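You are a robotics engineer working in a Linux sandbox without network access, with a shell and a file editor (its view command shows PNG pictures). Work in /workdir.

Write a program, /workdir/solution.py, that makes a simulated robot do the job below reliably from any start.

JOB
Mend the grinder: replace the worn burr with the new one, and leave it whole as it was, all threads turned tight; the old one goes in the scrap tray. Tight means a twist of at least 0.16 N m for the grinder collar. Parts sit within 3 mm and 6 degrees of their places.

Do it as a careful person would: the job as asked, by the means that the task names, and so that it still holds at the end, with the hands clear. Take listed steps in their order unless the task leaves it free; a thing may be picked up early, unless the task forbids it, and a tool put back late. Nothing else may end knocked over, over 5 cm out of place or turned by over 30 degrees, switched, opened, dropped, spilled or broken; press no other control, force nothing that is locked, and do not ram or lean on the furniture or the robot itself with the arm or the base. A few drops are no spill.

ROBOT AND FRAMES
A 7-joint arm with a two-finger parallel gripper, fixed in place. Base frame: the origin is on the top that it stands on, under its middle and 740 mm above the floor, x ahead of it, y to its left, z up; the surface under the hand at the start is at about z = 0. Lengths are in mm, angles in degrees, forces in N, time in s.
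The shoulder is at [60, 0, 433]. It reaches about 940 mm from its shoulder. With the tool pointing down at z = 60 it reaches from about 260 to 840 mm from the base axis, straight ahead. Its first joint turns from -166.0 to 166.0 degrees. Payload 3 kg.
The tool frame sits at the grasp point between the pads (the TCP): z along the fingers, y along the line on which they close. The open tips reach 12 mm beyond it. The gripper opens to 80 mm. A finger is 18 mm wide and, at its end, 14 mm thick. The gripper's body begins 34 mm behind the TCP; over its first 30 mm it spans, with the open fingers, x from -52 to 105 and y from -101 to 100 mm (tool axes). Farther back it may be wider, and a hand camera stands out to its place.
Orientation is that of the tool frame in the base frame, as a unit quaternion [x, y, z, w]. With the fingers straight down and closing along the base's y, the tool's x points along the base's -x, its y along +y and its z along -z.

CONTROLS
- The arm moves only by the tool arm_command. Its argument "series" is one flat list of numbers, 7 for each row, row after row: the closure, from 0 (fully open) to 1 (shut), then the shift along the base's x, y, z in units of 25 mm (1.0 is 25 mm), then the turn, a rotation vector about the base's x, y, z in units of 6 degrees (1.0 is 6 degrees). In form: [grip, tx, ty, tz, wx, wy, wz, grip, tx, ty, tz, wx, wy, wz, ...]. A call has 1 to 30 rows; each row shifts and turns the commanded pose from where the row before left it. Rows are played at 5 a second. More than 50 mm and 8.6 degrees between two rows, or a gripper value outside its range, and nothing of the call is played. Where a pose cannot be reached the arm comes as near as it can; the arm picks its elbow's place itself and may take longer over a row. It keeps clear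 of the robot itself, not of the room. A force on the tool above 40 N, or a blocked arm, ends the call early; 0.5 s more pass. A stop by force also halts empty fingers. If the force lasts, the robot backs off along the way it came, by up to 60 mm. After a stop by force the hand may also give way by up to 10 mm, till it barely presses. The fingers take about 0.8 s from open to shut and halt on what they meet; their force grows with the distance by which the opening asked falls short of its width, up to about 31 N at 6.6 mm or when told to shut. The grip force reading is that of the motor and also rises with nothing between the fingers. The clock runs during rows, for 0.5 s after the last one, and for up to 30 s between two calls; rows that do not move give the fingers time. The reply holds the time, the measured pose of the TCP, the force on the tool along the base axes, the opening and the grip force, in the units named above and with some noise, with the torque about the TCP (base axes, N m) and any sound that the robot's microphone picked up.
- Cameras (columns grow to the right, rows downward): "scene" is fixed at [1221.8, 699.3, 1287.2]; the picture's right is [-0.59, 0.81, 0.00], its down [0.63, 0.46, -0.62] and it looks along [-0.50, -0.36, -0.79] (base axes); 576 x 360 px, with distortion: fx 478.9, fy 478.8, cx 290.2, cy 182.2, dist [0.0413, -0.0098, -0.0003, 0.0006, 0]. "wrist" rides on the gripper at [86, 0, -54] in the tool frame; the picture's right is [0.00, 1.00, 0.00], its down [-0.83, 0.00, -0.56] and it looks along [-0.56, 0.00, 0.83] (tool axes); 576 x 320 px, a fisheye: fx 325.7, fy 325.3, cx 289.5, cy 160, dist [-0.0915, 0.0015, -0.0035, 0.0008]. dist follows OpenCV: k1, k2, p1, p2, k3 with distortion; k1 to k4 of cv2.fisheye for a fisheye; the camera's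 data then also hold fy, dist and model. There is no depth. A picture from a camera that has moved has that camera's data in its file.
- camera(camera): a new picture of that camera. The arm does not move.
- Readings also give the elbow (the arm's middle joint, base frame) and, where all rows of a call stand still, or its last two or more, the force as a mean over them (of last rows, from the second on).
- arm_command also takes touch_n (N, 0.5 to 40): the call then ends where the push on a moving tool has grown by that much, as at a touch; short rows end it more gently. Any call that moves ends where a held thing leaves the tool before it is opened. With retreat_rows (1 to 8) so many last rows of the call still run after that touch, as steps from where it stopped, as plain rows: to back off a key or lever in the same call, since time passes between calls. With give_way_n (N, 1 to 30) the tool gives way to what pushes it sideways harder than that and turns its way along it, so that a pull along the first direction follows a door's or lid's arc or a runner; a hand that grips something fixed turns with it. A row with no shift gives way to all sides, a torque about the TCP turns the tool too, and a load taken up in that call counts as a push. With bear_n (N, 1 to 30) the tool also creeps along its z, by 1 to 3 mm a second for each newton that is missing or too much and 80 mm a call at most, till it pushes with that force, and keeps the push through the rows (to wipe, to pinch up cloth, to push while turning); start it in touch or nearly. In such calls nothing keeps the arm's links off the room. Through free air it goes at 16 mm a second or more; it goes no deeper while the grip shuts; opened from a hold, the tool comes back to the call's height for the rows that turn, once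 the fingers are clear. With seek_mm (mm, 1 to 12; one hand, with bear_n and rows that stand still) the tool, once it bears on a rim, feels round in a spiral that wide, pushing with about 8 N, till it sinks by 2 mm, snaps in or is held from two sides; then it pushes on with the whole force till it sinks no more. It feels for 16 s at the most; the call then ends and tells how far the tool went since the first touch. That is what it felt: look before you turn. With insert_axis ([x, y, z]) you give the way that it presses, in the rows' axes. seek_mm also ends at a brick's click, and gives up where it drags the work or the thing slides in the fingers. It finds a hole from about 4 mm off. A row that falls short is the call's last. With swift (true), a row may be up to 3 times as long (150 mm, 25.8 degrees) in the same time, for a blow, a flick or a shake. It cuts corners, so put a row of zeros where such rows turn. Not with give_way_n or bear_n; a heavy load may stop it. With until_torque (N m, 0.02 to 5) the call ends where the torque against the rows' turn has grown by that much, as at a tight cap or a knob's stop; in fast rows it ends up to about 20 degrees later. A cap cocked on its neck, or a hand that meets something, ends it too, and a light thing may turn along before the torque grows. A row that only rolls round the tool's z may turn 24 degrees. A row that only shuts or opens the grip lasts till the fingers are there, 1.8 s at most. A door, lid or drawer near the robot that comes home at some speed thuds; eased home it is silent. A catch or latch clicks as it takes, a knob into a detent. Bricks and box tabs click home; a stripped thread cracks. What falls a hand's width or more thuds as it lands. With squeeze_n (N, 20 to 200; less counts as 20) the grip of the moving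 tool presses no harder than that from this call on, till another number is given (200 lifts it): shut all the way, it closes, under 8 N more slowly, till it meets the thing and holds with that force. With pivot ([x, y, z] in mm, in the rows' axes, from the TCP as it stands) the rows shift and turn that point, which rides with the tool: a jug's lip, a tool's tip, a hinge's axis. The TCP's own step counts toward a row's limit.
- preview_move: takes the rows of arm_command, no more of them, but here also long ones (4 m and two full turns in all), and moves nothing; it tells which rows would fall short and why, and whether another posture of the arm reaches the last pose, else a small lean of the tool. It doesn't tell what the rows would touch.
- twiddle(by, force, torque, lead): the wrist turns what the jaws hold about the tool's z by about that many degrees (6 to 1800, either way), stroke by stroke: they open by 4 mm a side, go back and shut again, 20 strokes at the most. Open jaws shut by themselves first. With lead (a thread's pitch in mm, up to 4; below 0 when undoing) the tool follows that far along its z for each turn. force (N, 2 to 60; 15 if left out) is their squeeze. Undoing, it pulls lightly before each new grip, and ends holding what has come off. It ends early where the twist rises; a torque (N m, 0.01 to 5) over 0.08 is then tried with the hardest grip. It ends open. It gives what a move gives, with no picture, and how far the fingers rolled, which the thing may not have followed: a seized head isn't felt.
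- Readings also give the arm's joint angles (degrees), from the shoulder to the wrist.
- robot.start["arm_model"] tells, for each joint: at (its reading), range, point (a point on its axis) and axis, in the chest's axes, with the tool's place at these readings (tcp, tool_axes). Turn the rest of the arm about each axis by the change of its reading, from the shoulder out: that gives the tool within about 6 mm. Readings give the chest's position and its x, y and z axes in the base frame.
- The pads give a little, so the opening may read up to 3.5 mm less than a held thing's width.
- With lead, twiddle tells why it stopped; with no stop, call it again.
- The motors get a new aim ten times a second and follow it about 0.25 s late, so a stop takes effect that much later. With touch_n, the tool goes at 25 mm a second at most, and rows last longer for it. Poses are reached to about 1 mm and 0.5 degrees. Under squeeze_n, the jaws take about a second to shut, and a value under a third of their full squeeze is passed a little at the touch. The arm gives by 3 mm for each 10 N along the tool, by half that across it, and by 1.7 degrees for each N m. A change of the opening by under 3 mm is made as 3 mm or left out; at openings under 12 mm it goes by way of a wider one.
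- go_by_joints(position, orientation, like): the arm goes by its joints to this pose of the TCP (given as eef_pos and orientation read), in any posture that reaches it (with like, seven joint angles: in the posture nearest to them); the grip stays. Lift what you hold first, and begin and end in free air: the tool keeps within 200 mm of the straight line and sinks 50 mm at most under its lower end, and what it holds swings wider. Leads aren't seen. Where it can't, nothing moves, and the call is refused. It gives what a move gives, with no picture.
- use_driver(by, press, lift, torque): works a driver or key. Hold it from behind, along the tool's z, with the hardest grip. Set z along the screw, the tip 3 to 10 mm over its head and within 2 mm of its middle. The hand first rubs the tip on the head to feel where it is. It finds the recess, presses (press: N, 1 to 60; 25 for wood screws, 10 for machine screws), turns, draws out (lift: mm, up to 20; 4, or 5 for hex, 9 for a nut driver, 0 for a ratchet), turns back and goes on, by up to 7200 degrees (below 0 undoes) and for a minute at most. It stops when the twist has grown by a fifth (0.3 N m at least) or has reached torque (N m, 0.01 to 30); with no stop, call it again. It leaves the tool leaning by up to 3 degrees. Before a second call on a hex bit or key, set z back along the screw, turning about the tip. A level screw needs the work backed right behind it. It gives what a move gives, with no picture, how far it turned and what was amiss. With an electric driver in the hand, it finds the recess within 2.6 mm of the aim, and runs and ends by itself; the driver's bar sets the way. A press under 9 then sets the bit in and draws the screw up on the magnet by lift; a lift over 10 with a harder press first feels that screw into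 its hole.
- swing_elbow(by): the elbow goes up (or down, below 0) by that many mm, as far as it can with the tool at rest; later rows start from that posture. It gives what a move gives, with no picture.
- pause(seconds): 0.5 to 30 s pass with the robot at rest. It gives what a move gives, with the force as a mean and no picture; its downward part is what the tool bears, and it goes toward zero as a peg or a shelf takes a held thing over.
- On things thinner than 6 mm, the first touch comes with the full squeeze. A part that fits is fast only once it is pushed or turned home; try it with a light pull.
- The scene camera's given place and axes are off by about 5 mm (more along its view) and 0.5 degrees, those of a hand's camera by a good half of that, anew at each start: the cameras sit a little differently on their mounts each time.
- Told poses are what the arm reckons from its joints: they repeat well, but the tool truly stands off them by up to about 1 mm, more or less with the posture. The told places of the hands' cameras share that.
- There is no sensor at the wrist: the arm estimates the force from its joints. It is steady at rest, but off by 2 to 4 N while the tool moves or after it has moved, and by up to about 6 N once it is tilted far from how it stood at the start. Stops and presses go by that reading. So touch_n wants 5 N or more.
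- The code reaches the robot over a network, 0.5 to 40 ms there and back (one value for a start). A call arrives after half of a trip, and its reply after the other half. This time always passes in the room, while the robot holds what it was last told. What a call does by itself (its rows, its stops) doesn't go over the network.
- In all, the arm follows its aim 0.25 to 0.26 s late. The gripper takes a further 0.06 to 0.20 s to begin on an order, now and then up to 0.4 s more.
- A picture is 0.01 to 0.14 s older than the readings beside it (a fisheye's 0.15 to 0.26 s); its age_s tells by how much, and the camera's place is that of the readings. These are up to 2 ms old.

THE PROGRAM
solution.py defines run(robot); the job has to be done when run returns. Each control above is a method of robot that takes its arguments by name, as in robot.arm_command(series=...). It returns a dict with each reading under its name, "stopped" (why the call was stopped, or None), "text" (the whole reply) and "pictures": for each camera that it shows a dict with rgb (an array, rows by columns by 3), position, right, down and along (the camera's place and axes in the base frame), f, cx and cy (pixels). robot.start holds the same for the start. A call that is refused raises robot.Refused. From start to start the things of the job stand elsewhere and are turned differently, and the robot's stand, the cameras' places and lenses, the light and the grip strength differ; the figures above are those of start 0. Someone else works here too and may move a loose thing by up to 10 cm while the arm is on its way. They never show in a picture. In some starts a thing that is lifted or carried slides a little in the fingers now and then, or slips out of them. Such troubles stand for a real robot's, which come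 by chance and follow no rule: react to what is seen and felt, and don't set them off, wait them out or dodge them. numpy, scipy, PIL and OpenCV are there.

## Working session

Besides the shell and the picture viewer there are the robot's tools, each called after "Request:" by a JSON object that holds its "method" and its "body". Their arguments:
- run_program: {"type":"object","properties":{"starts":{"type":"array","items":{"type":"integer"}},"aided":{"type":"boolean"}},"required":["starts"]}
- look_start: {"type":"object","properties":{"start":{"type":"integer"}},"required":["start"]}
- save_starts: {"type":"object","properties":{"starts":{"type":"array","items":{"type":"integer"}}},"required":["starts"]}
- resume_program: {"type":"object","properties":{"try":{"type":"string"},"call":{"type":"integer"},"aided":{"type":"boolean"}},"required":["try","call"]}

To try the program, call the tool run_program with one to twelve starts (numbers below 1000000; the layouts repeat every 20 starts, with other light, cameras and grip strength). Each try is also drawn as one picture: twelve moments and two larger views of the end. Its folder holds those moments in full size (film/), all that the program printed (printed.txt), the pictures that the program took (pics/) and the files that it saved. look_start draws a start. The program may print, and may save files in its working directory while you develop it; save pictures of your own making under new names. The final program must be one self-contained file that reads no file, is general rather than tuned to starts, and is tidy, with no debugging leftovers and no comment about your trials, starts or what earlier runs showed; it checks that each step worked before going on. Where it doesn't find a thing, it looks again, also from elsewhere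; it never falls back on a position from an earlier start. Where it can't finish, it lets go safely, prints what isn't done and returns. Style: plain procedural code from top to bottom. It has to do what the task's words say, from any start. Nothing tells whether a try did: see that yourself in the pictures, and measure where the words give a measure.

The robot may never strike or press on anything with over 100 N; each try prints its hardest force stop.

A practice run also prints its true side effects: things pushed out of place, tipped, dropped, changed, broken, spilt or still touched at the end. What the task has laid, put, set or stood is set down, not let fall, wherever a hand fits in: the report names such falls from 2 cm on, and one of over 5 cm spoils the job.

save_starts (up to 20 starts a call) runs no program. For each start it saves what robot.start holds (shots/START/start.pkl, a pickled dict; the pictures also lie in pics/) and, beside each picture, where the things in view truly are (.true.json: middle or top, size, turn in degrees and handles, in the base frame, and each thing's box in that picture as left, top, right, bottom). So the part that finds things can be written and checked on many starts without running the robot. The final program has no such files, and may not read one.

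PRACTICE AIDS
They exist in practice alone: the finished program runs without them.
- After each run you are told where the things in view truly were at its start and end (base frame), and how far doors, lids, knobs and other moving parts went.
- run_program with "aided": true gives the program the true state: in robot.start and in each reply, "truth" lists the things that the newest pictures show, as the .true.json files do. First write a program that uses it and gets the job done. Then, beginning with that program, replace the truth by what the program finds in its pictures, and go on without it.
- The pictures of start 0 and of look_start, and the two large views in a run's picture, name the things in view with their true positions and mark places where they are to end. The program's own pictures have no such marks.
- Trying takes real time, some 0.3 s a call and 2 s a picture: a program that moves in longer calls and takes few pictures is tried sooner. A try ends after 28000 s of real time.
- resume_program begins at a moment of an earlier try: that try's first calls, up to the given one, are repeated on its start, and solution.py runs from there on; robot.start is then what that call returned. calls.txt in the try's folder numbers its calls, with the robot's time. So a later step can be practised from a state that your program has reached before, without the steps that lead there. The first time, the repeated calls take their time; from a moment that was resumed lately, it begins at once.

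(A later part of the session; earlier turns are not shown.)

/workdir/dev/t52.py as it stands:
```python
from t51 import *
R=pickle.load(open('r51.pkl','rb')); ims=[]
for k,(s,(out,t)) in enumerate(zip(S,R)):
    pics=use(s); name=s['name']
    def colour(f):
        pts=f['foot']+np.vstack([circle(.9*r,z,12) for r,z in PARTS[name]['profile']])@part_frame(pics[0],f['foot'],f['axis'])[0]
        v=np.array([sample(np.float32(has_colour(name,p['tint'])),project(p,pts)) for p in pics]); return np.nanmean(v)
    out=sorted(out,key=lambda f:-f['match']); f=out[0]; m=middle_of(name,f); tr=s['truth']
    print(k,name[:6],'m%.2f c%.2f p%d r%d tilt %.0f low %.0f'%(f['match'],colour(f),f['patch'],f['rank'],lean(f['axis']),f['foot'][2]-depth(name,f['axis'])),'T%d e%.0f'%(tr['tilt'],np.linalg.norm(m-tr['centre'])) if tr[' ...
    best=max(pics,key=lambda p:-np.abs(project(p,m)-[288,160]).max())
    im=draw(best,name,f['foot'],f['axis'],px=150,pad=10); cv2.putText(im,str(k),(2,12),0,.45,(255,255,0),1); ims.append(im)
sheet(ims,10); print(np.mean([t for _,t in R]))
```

View /workdir/pics/m1.png

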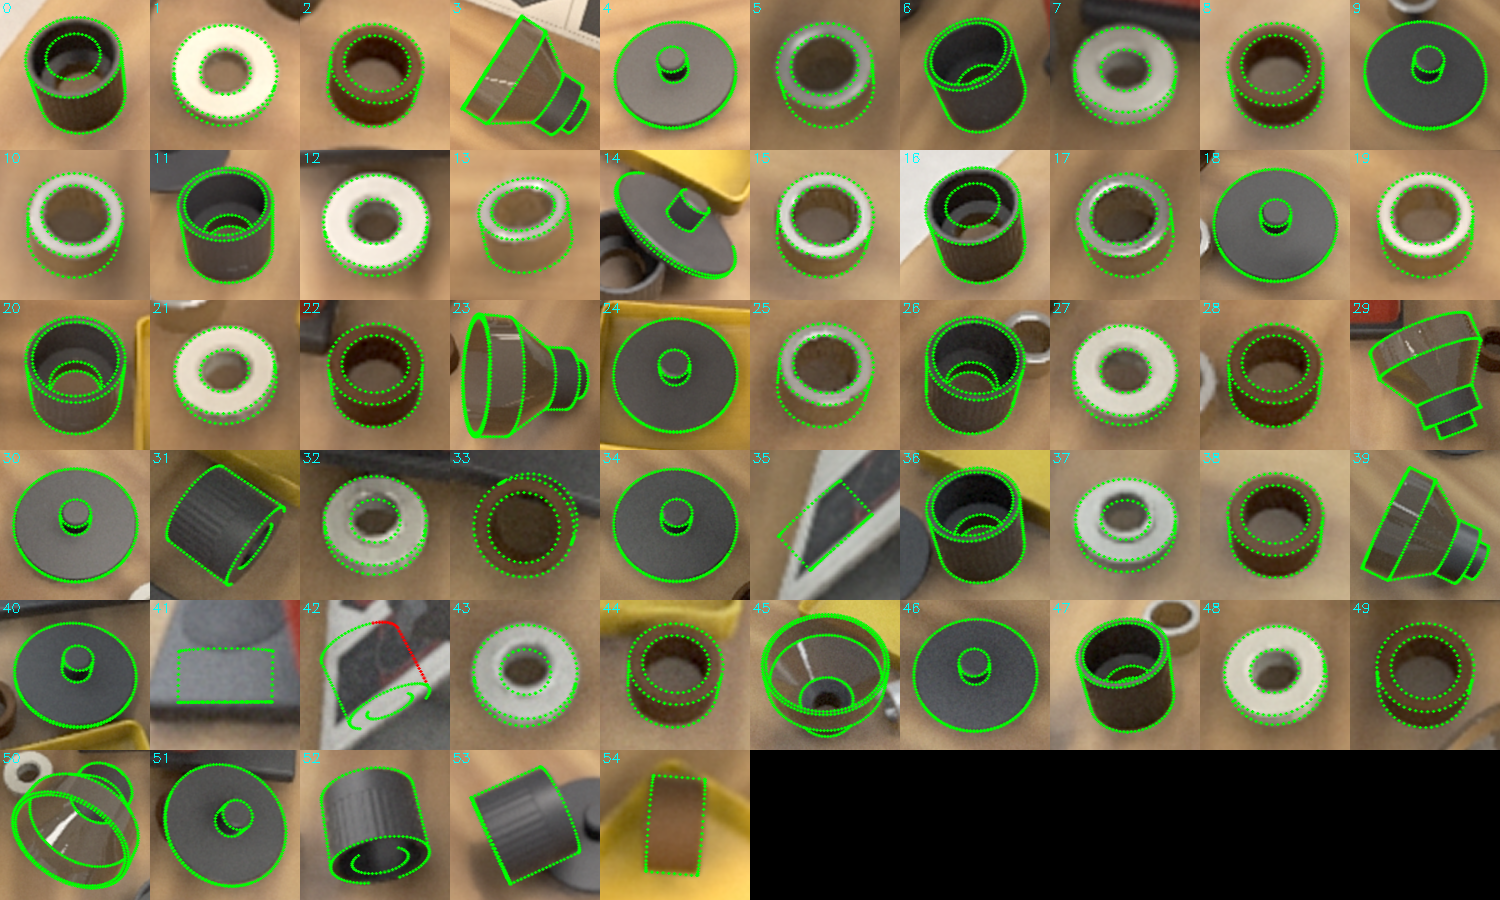

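```bash
cd /workdir/dev && python3 t52.py 2>/dev/null | sed 's/tilt /t/; s/low /l/; s/next //' | paste - - 
```

```text
0 collar m0.78 c0.68 p2 r1 t1 l0 T180 e1 | 0.58/0.7	1 ring m0.78 c0.73 p0 r0 t2 l-1 T0 e1 | 0.78/0.7
2 worn b m0.88 c0.97 p0 r2 t2 l1 T180 e2 | 0.48/0.8	3 hopper m0.77 c0.92 p0 r0 t68 l-1 T68 e1 | 0.45/0.9
4 lid m0.84 c0.86 p0 r4 t1 l-1 T0 e1 | 0.44/0.3	5 new bu m0.73 c0.73 p3 r4 t1 l1 T0 e1 | 0.71/0.3
6 collar m0.72 c0.74 p3 r0 t179 l0 T180 e1 | 0.39/0.8	7 ring m0.75 c0.68 p1 r0 t2 l0  | 0.45/0.4
8 worn b m0.86 c0.99 p0 r3 t3 l1  | 0.81/0.2	9 lid m0.85 c1.00 p0 r4 t1 l-1  | 0.40/0.8
10 new bu m0.79 c0.74 p2 r0 t1 l1 T0 e1 | 0.79/0.7	11 collar m0.80 c0.56 p0 r0 t179 l0  | 0.58/0.7
12 ring m0.78 c0.72 p0 r0 t2 l-0  | 0.69/0.5	13 worn b m0.80 c0.27 p4 r1 t2 l-0  | 0.79/1.0
14 lid m0.74 c0.96 p0 r0 t41 l0 T41 e1 | 0.47/0.5	15 new bu m0.75 c0.72 p3 r2 t2 l-0  | 0.63/0.8
16 collar m0.78 c0.70 p2 r1 t1 l1  | 0.43/0.7	17 worn b m0.76 c0.22 p3 r4 t1 l0  | 0.75/1.0
18 lid m0.88 c1.00 p0 r4 t1 l-1  | 0.52/0.8	19 new bu m0.76 c0.76 p0 r4 t1 l-0  | 0.63/0.6
20 collar m0.77 c0.62 p1 r1 t180 l-0  | 0.55/0.5	21 ring m0.80 c0.72 p0 r1 t2 l-0  | 0.80/0.7
22 worn b m0.88 c0.95 p0 r2 t2 l1  | 0.88/0.9	23 hopper m0.78 c0.95 p0 r0 t68 l-1  | 0.52/0.7
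24 lid m0.87 c1.00 p0 r0 t0 l4  | 0.42/0.5	25 new bu m0.73 c0.73 p4 r2 t1 l0 T180 e2 | 0.73/0.7
26 collar m0.77 c0.56 p1 r0 t180 l0 T180 e1 | 0.53/0.8	27 ring m0.77 c0.71 p0 r2 t1 l-0 T0 e1 | 0.60/0.5
28 worn b m0.87 c0.99 p0 r4 t2 l1 T180 e2 | 0.66/0.2	29 hopper m0.78 c0.98 p1 r0 t68 l-1 T68 e1 | 0.45/0.4
30 lid m0.89 c0.99 p0 r0 t0 l-0 T0 e2 | 0.50/0.4	31 collar m0.77 c0.73 p0 r0 t91 l1 T90 e1 | 0.60/0.6
32 ring m0.75 c0.53 p0 r1 t3 l-4  | 0.59/0.5	33 worn b m0.88 c0.99 p0 r0 t37 l1  | 0.82/0.3
34 lid m0.92 c1.00 p0 r1 t0 l0  | 0.55/0.4	35 new bu m0.67 c0.50 p2 r2 t63 l9  | 0.64/0.6
36 collar m0.78 c0.58 p1 r1 t179 l0  | 0.53/0.5	37 ring m0.83 c0.73 p1 r1 t1 l-5  | 0.66/0.5
38 worn b m0.90 c0.99 p0 r2 t2 l1  | 0.46/0.3	39 hopper m0.76 c0.86 p0 r0 t68 l-0  | 0.40/0.6
40 lid m0.75 c1.00 p0 r1 t1 l-0  | 0.53/0.9	41 new bu m0.50 c0.76 p1 r3 t51 l3 T90 e159 | 0.46/0.1
42 collar m0.50 c0.46 p2 r1 t107 l2 T180 e264 | 0.45/0.7	43 ring m0.75 c0.78 p0 r0 t1 l-5  | 0.59/0.5
44 worn b m0.79 c0.99 p0 r3 t2 l1  | 0.46/0.6	45 hopper m0.66 c0.94 p0 r0 t0 l0  | 0.40/0.6
46 lid m0.84 c1.00 p0 r1 t0 l0  | 0.48/0.1	47 collar m0.78 c0.46 p0 r4 t180 l1 T180 e1 | 0.54/0.7
48 ring m0.81 c0.71 p1 r1 t0 l1 T0 e1 | 0.81/0.7	49 worn b m0.85 c0.98 p0 r0 t2 l1 T0 e1 | 0.69/0.2
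50 hopper m0.74 c0.96 p0 r0 t68 l-1 T68 e1 | 0.51/0.5	51 lid m0.75 c1.00 p0 r0 t21 l-2 T19 e2 | 0.46/0.8
52 collar m0.74 c0.76 p0 r0 t91 l0 T-2 e4 | 0.45/0.6	53 collar m0.78 c0.81 p0 r3 t85 l8 T-2 e1 | 0.55/0.1
54 worn b m0.67 c0.97 p0 r0 t91 l4 T-2 e1 | 0.53/0.5	12.115210923281582
```

```bash
cd /workdir/dev; wc -l main.py main_v32.py; sed -n 1,420p main.py
```

```text
  1238 main.py
  1221 main_v32.py
  2459 total
"""Replaces the worn burr of a coffee grinder.

The grinder is taken apart from the top, the worn burr is laid in the scrap tray, and the stack is
built up again on the new burr. Every part is found by fitting its outline to the hand camera's picture.
A pose of the tool is [x, y, z, yaw, pitch, roll], with zero angles for fingers straight down.
"""
import cv2
import numpy as np
from scipy import ndimage
from scipy.optimize import least_squares
from scipy.spatial.transform import Rotation

UP = np.array([0.0, 0.0, 1.0])
FLAT = np.array([1.0, 1.0, 0.0])
DOWN = Rotation.from_quat([0, 1, 0, 0])
SHOULDER = np.array([60.0, 0.0, 433.0])
CAMERA_AT = np.array([86.0, 0.0, -54.0])
HAND_BODY = np.array([(x, y, z) for x in (-52, -10, 35) for y in range(-100, 101, 25) for z in (-34, -100)]
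                     + [(x, y, z) for x in (70, 105) for y in (-35, 0, 35) for z in (-34, -80)])
ARM_SPHERES = np.array([(0, 0, 55), (0, 80, 55), (-75, 80, 45), (-150, 50, 55), (-230, 0, 65)])  # along joints 5 and 6; radius
TWISTS = np.array([0, 0, 1, 0, 1, 0, 0])  # the joints that take the arm out of its plane
SURVEY_HEIGHT = 480
ROUTE_HEIGHT = 340
HOVER = 38
TRAY_FLOOR = 4
GRINDER_TOP = 106
THREAD_PITCH = 2.0
THREAD_LENGTH = 6.0
TIGHT_TORQUE = 0.4
AXES = np.array([(np.sqrt(1 - z * z) * np.cos(2.4 * i), np.sqrt(1 - z * z) * np.sin(2.4 * i), z)
                 for i, z in enumerate(np.linspace(1, -1, 141))])  # spread evenly over all directions
STAND_UP_PATH = np.array([(82, 94), (72, 94), (50, 101), (15, 105), (-25, 101)])  # x and z of the TCP as it tips that hopper back

# profile: (radius, height) corners of the turned part; edges: the corners that show as lines, under: from below only;
# face: a circle on its top, whose warmth and brightness lie in the given ranges relative to the bench;
# home: height of its foot in the grinder; sunk: how much of it is hidden there; over: the part that centres it there;
# hold, side: where the TCP grips it; width: the opening then; open: the opening to go round it.
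DARK = dict(warmth=(-9, -1.0), brightness=(-9, -0.2))
STEEL = dict(warmth=(-9, -0.9), brightness=(-1.2, 9))
BURR = dict(profile=[(15, 0.6), (21, 0.6), (21, 22.8), (19.8, 24), (16.5, 24), (14.9, 22.3)], edges=[1, 2, 5], under=[0],
            face=(18, 24), home=105, sunk=14, over='seat', hold=28.5, side=0, width=41, open=62)
PARTS = {
    'lid': dict(DARK, profile=[(0, 0), (42, 0), (42, 7), (46.8, 7), (47, 9.6), (45.5, 11), (11, 11.4), (11, 27.5), (9.5, 29), (0, 29)],
                edges=[3, 4, 6, 7], under=[1], face=(30, 11), home=224, over='hopper', hold=25, side=0, width=21, open=50),
    'hopper': dict(profile=[(12, -0.6), (15.9, -0.6), (15.9, 12), (25.2, 12), (25, 31.8), (46.2, 64), (46.2, 87), (43.7, 87),
                            (43.7, 64.3), (22.5, 32.2), (12, 24)],
                   edges=[1, 3, 4, 5, 6, 7, 8, 9], under=[0], face=(17, 28), warmth=(-9, 0.3), brightness=(-9, -0.5),
                   home=143, sunk=13, over='collar', hold=81, side=44.8, width=2.5, open=24),
    'collar': dict(DARK, profile=[(25, 0), (28.9, 0.2), (29, 46.1), (28, 47), (18, 47), (16.5, 45.7), (16.5, 33), (25, 33)],
                   edges=[1, 2, 5], under=[0, 6], face=(23, 47), home=109, over='ring', hold=39, side=0, width=57, open=80),
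    'ring': dict(profile=[(11, 0), (14.5, 0), (14.5, 5.6), (22.6, 5.6), (22.6, 15.2), (21.7, 16), (13, 16), (11, 14)],
                 edges=[3, 4, 7], under=[0, 1], face=(17, 16), warmth=(-9, -0.8), brightness=(0.2, 9),
                 home=124, over='new burr', hold=15, side=0, width=44.5, open=66),
    'worn burr': dict(BURR, warmth=(-0.9, 9), brightness=(-9, -0.8)),
    'new burr': dict(BURR, **STEEL),
    'seat': dict(BURR, **STEEL, profile=[(22.1, 0), (24.3, 0), (24.3, 13.8), (22.1, 13.4)], edges=[2, 3], face=(23.2, 14), sunk=0),
}

state = {}


class Setback(Exception):
    """A step went wrong in a way that another attempt may mend."""


class Stuck(Exception):
    """The job cannot be finished."""


# ---------------------------------------------------------------- geometry

def unit(v):
    return v / np.maximum(np.linalg.norm(v, axis=-1, keepdims=True), 1e-9)


def apart(a, b):
    return np.linalg.norm(a[..., :2] - b[..., :2], axis=-1)


def azimuth(point):
    return heading(point[..., :3] - SHOULDER)


def outward(point):
    return unit((point[..., :3] - SHOULDER) * FLAT)


def lean(axis):
    return np.degrees(np.arccos(np.clip(axis[2], -1, 1)))


def heading(direction):
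    return np.degrees(np.arctan2(direction[..., 1], direction[..., 0]))


def circle(radius, z, count=16):
    a = np.arange(count) * 2 * np.pi / count
    return np.stack([radius * np.cos(a), radius * np.sin(a), z + 0 * a], 1)


def plane_grid(centre, half, z, step):
    span = np.arange(-half, half + step / 2, step)
    x, y = np.meshgrid(centre[0] + span, centre[1] + span)
    return np.stack([x, y, z + 0 * x], -1)


def turn_between(a, b):
    across = np.cross(a, b)
    return Rotation.from_rotvec(unit(across) * np.arctan2(np.linalg.norm(across), a @ b))


def orientation(pose):
    return Rotation.from_euler('ZYX', np.array(pose)[..., 3:], degrees=True) * DOWN


def make_pose(point, rotation, near_yaw):
    angles = (rotation * DOWN.inv()).as_euler('ZYX', degrees=True)
    angles[0] += 360 * np.round((near_yaw - angles[0]) / 360)
    return np.array([*point, *angles])


def shifted(pose, by):
    return pose + np.array([*by, 0, 0, 0])


def backed(pose, distance):
    return shifted(pose, orientation(pose).apply([0, 0, -distance]))


def size(name):
    """Radius and height of a part."""
    return np.max(PARTS[name]['profile'], 0)


def middle_of(name, place):
    return place['foot'] + size(name)[1] / 2 * place['axis']


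def depth(name, axis):
    """How far a part with this axis reaches below its foot."""
    return np.max(np.array(PARTS[name]['profile']) @ [np.linalg.norm(axis[:2]), -axis[2]])


# ---------------------------------------------------------------- pictures

def camera_frame(pic, mount=None):
    """Place and axes of a camera; for the hand's camera with the measured error of its mount."""
    if pic['model'] != 'fisheye':
        return pic['position'], pic['axes']
    mount = state['mount'] if mount is None else mount
    turn = Rotation.from_rotvec(mount[3:], degrees=True).as_matrix()
    return pic['position'] + mount[:3] @ pic['axes'], turn @ pic['axes']


def project(pic, points, mount=None):
    eye, axes = camera_frame(pic, mount)
    x, y, z = np.moveaxis((points - eye) @ axes.T, -1, 0)
    k = pic['dist']
    if pic['model'] == 'fisheye':
        rho = np.maximum(np.hypot(x, y), 1e-9)
        angle = np.arctan2(rho, z)
        q = np.minimum(angle, 1.3) ** 2
        scale = angle * (1 + q * (k[0] + q * (k[1] + q * (k[2] + q * k[3])))) / rho
    else:
        z = np.maximum(z, 1e-3)
        q = np.minimum((x * x + y * y) / z ** 2, 1)
        scale = (1 + q * (k[0] + q * (k[1] + q * k[4]))) / z
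    return np.stack([pic['f'] * x * scale + pic['cx'], pic['fy'] * y * scale + pic['cy']], -1)


def sample(image, uv, outside=np.nan):
    flat = uv.reshape(-1, 2)
    rows = np.resize(flat, (len(flat) // 1000 + 1, 1000, 2)).astype(np.float32)
    found = cv2.remap(image, rows, None, cv2.INTER_LINEAR, borderValue=[outside] * 4)
    return found.reshape(-1, *image.shape[2:])[:len(flat)].reshape(*uv.shape[:-1], *image.shape[2:])


def share(pic, mask, points):
    """The share of each set of points that falls on the mask."""
    return sample(np.float32(mask), project(pic, points), 0).mean(-1)


def prepare(picture, reading):
    """A picture with its linear light, its colours relative to the bench's wood, and the hand's state."""
    pic = dict(picture, position=np.array(picture['position'], float), tcp=np.array(reading['eef_pos'], float),
               tool=Rotation.from_quat(reading['orientation']).as_matrix(), opening=reading['opening'])
    u, _, vt = np.linalg.svd(np.array([pic['right'], pic['down'], pic['along']], float))
    pic['axes'] = u @ vt
    pic['light'] = cv2.GaussianBlur((pic['rgb'].astype(np.float32) / 255) ** 2.2, (0, 0), 0.6)
    red, green, blue = np.moveaxis(np.log(cv2.GaussianBlur(pic['light'], (0, 0), 0.8) + 0.002), -1, 0)
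    colours = np.stack([red - green, green - blue, green], -1)
    if pic['model'] not in state['wood']:
        brown = ((colours > [0.35, 0.5, -4]) & (colours < [1.2, 1.8, 0])).all(-1)
        state['wood'][pic['model']] = np.median(colours[brown], 0) if brown.any() else np.array([0.7, 1.0, -2.0])
    wood = state['wood'][pic['model']]
    woody = (np.abs(colours - wood) < [0.2, 0.25, 2]).all(-1)
    pic['tint'] = colours - np.float32(np.median(colours[woody], 0) if woody.mean() > 0.03 else wood)
    return pic


def is_wood(pic):
    red, yellow, bright = np.moveaxis(pic['tint'], -1, 0)
    return (np.abs(red) < 0.3) & (np.abs(yellow) < 0.55) & (bright > -1.8) & (red + yellow > -0.6)


def is_red(pic):
    return (pic['tint'][..., 0] > 0.6) & (pic['tint'][..., 1] < -0.3)


def is_yellow(pic):
    red, yellow, bright = np.moveaxis(pic['tint'], -1, 0)
    return (yellow > 0.45 + 1.5 * np.maximum(red, 0)) & (red < 0.3) & (bright > -1.5)


def is_dark(pic):
    red, yellow, bright = np.moveaxis(pic['tint'], -1, 0)
    return (red + yellow < -1.1) & (bright < -0.7)


def behind_fingers(pic, points):
    local = (points - pic['tcp']) @ pic['tool']
    hidden = np.zeros(points.shape[:-1], bool)
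    for x in (-11, 0, 11):
        part = (CAMERA_AT[0] - x) / np.maximum(CAMERA_AT[0] - local[..., 0], 1e-3)
        y = np.abs(local[..., 1]) * part - pic['opening'] / 2
        z = CAMERA_AT[2] + (local[..., 2] - CAMERA_AT[2]) * part
        hidden |= (part < 1) & (z < 15) & (y > -3) & (y < 20 + 1.5 * np.maximum(5 - z, 0))
    return hidden


# ---------------------------------------------------------------- finding the parts in a picture

def part_frame(pic, foot, axis):
    """Axes of a part, z along its axis and x towards the camera, and the camera's place in them."""
    eye = camera_frame(pic)[0] - foot
    x = unit(eye - (eye @ axis) * axis)
    axes = np.array([x, np.cross(axis, x), axis])
    return axes, axes @ eye


def outline(name, eye):
    """The lines that a part shows to an eye in its own frame: points, tangents and corner numbers (-1 on a flank)."""
    profile = np.array(PARTS[name]['profile'], float)
    points, tangents, corners = [], [], []
    for i in PARTS[name]['edges'] + (PARTS[name]['under'] if eye[2] < 0 else []):
        ring = circle(*profile[i], int(2.5 * profile[i, 0]))
        points.append(ring)
        tangents.append(unit(np.cross(UP, ring)))
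        corners += [i] * len(ring)
    for start, end in zip(profile, profile[1:]):
        dr, dz = end - start
        cosine = (start[0] + dr / max(dz, 1e-6) * (eye[2] - start[1])) / eye[0]
        if dz > 6 and abs(cosine) < 1:
            r, z = np.linspace(start, end, int(dz / 2.5) + 2)[1:-1].T
            for sine in np.sqrt(1 - cosine ** 2) * np.array([-1, 1]):
                points.append(np.stack([r * cosine, r * sine, z], 1))
                tangents.append(np.tile(unit(np.array([dr * cosine, dr * sine, dz])), (len(r), 1)))
                corners += [-1] * len(r)
    points, tangents = np.vstack(points), np.vstack(tangents)
    solid = cv2.fillPoly(np.zeros((400, 200), np.uint8), [np.int32(np.round(profile * 4 + [0, 8]))], 1)
    solid = cv2.erode(solid, np.ones((3, 3)))
    rays = points[:, None] + unit(eye - points)[:, None] * np.arange(1.0, 100)[:, None]
    r = np.minimum(np.hypot(rays[..., 0], rays[..., 1]) * 4 + 0.5, 199).astype(int)
    z = np.clip(rays[..., 2] * 4 + 8.5, 0, 399).astype(int)
    seen = ~solid[z, r].any(1)
    return points[seen], tangents[seen], np.array(corners)[seen]


def find_edges(pic, points, tangents, reach):
    """The picture's nearest clear edge across each point: its pixel, normal and weight, and whether it is in view."""
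    uv = project(pic, points)
    along = unit(project(pic, points + 0.5 * tangents) - uv)
    normal = along[:, ::-1] * [1, -1]
    steps = np.arange(-reach - 1, reach + 1.01, 0.5)
    strip = uv[:, None, None] + steps[:, None, None] * normal[:, None, None] + np.arange(-2, 3)[:, None] * along[:, None, None]
    light = sample(pic['light'], strip).mean(2)
    in_view = np.isfinite(light).all((1, 2)) & ~behind_fingers(pic, points)
    light = np.nan_to_num(light)
    slope = np.sqrt(((light[:, 2:] - light[:, :-2]) ** 2).mean(2))
    left, mid, right = slope[:, :-2], slope[:, 1:-1], slope[:, 2:]
    peaks = np.where((mid >= left) & (mid > right), mid / (light[:, 2:-2].mean(2) + 0.01), 0)
    best = np.argmax(np.sqrt(peaks) * np.exp(-0.7 * (steps[2:-2] / reach) ** 2), 1)
    left, mid, right, strength = (values[np.arange(len(uv)), best] for values in (left, mid, right, peaks))
    shift = steps[2:-2][best] + 0.25 * np.clip((right - left) / np.maximum(2 * mid - left - right, 1e-6), -1, 1)
    return uv + shift[:, None] * normal, normal, np.minimum(strength / 0.12, 1) * in_view, in_view


def fit_part(pics, name, foot, axis=UP, slack=(5, 5, 0, 0, 0, 0), reaches=(3, 2, 2), frame=np.eye(3)):
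    """Pulls a part's outline onto the pictures' edges; slack is how freely it shifts along and turns about the frame's axes."""
    middle = size(name)[1] / 2
    hidden = PARTS[name].get('sunk', 0) - abs(foot[2] - PARTS[name]['home'])

    def moved(x):
        shift, turn = (x * slack).reshape(2, 3) @ frame.T
        turned = Rotation.from_rotvec(turn, degrees=True).apply(axis)
        return foot + shift + middle * (axis - turned), turned

    def misses(x):
        place, turned = moved(x)
        pixels = [project(pic, local @ part_frame(pic, place, turned)[0] + place) for pic, local in zip(pics, outlines)]
        return ((np.vstack(pixels) - uv) * normal).sum(1)

    x = np.zeros(6)
    for reach in reaches:
        outlines, edges = [], []
        for pic in pics:
            axes, eye = part_frame(pic, *moved(x))
            local, tangents, _ = outline(name, eye)
            shown = local[:, 2] >= hidden
            outlines.append(local[shown])
            edges.append(find_edges(pic, local[shown] @ axes + moved(x)[0], tangents[shown] @ axes, reach))
        uv, normal, weight, in_view = map(np.concatenate, zip(*edges))
        miss = misses(x)
        slopes = np.array([(misses(x + 1e-3 * e) - miss) / 1e-3 if s else 0 * miss for e, s in zip(np.eye(6), slack)])
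        for _ in range(3):
            trust = slopes * weight / (1 + (3 * miss / reach) ** 2) / 4
            step = np.linalg.solve(trust @ slopes.T + np.eye(6), trust @ miss + x)
            x, miss = x - step, miss - step @ slopes
    match = (weight * np.exp(-0.5 * miss ** 2)).sum() / max(in_view.sum(), 0.4 * len(in_view))
    return dict(foot=moved(x)[0], axis=moved(x)[1], match=match)


def best_fit(fits, least=0):
    """The fit that matches best, or None if none matches that well."""
    return max((fit for fit in fits if fit and fit['match'] >= least), key=lambda fit: fit['match'], default=None)


def has_colour(name, tint):
    warmth, brightness = tint[..., 0] + tint[..., 1], tint[..., 2]
    (least_warm, most_warm), (darkest, brightest) = PARTS[name]['warmth'], PARTS[name]['brightness']
    return (least_warm < warmth) & (warmth < most_warm) & (darkest < brightness) & (brightness < brightest)


def edge_directions(pic, grid, step):
    """The picture's edges on a level grid, as complex numbers: how clear each is, and twice the angle of its normal."""
    view = cv2.GaussianBlur(sample(pic['light'], project(pic, grid)), (0, 0), 1.0)
    dy, dx = np.gradient(np.log(view + 0.01), axis=(0, 1))
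    slope = np.nan_to_num(((dx + 1j * dy) ** 2).mean(2))
    return slope / (np.abs(slope) + 0.004 * step ** 2)


def agreement(edges, cells, normals, rim):
    """How well lines with these normals, so many cells away, agree with the edges; for each cell inside the rim."""
    columns, rows = np.clip(np.round(cells[:, :2]), -rim, rim).astype(int).T + rim
    kernel = np.zeros((2 * rim + 1, 2 * rim + 1), complex)
    np.add.at(kernel, (rows, columns), np.exp(2j * np.radians(heading(normals))))
    return sum(cv2.filter2D(np.float32(side(edges)), -1, np.float32(side(kernel))) for side in (np.real, np.imag))[rim:-rim, rim:-rim]


def circle_scores(pic, name, foot, half, step):
    """How well the circles of an upright part agree with the picture at each place of a square round foot."""
    axes, eye = part_frame(pic, foot, UP)
    local, _, corners = outline(name, eye)
    rim = int(50 / step)
    total = 0
    for i in PARTS[name]['edges']:
        grid = plane_grid(foot, half + rim * step, foot[2] + PARTS[name]['profile'][i][1], step)
        points = local[corners == i] @ axes
        total = total + agreement(edge_directions(pic, grid, step), points / step, points, rim)
    return total / (corners >= 0).sum()


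def likely_places(pic, name, foot, half):
    """The places at the height of foot and within half of it where the circles and colour of an upright part show best."""
    step = 0.5 if half <= 30 else 1.0 if half <= 200 else 2.0
    scores = circle_scores(pic, name, foot, half, step)
    peaks = (scores == ndimage.maximum_filter(scores, 7)) & (scores > 0.3)
    places = plane_grid(foot, half, foot[2], step)[peaks][np.argsort(-scores[peaks])]
    faces = sample(pic['tint'], project(pic, places[:60, None] + circle(*PARTS[name]['face'], 32)), 0)
    return places[:60][has_colour(name, np.median(faces, 1))][:4]


def find_upright(pic, name, foot, half):
    """The part standing at the height of foot and within half of it, or None."""
    return best_fit([fit_part([pic], name, place) for place in likely_places(pic, name, foot, half)], 0.55)


def find_leaning(pic, name, foot, axis):
    """The part near the given pose, free to have risen and leant, or None."""
    fit = fit_part([pic], name, foot, axis, (4, 4, 4, 5, 5, 0), (8, 5, 3, 2, 2))
    if fit['match'] < 0.7:
        shifts = [np.zeros(3), 5 * UP, -5 * UP, *circle(5, 0, 4)]
        axes = [axis, *unit(axis + circle(0.2, 0, 4))]
        top = foot + size(name)[1] * axis
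        fit = best_fit([fit] + [fit_part([pic], name, top + shift - size(name)[1] * other, other, (6, 6, 6, 10, 10, 0), (12, 8, 5, 3, 2, 2))
                                for shift in shifts for other in axes])
    return best_fit([fit], 0.5)


def onto_level(pic, points, z):
    """Where the camera's rays through the points meet the level z."""
    camera = camera_frame(pic)[0]
    return camera + (points - camera) * (z - camera[2]) / (points - camera)[..., 2:]


def likely_patches(pics, name, near, half):
    """The places at the level of near and within half of it where the views show a patch of the part's colour and size."""
    grid = plane_grid(near, half, near[2], 4)
    views = np.array([sample(np.float32(has_colour(name, pic['tint'])), project(pic, grid)) for pic in pics])
    coloured = np.nansum(views, 0) / (np.isfinite(views).sum(0) + 0.3)
    width = size(name)[0] / 10
    patches = ndimage.gaussian_filter(coloured, width) - 0.7 * ndimage.gaussian_filter(coloured, 2.5 * width)
    peaks = (patches == ndimage.maximum_filter(patches, 7)) & (patches > 0.08)
    return grid[peaks][np.argsort(apart(grid[peaks], near) / 1000 - patches[peaks])]


def likely_poses(pics, name, patch, floor):
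    """The feet and axes at which a part near the patch, on the floor or a little over it, agrees best with the views' edges."""
    height, rim, guesses = size(name)[1], int(np.hypot(*size(name) * [1, 0.5]) * 0.7), []
    edges = [edge_directions(pic, plane_grid(patch, 2 * (rim + 24), patch[2], 2), 2) for pic in pics]
    shifts = np.vstack([plane_grid(np.zeros(2), 28, z, 2).reshape(-1, 3) for z in (0, 4, 8, 12)])
    for axis in AXES[AXES[:, 2] > (-0.1 if 'burr' in name else -2)]:
        foot = (patch - height / 2 * axis) * FLAT + (floor + depth(name, axis)) * UP
        middle, scores = foot + height / 2 * axis, 0
        for pic, directions in zip(pics, edges):
            axes, eye = part_frame(pic, foot, axis)
            local, tangents, _ = outline(name, eye)
            points, ahead = onto_level(pic, foot + np.array([local, local + tangents]) @ axes, patch[2])
            found = agreement(directions, (points - onto_level(pic, middle, patch[2])) / 2, np.cross(UP, ahead - points), rim)
            scores += sample(found, (onto_level(pic, middle + shifts, patch[2]) - patch)[:, :2] / 2 + 24, 0) / len(points)
```

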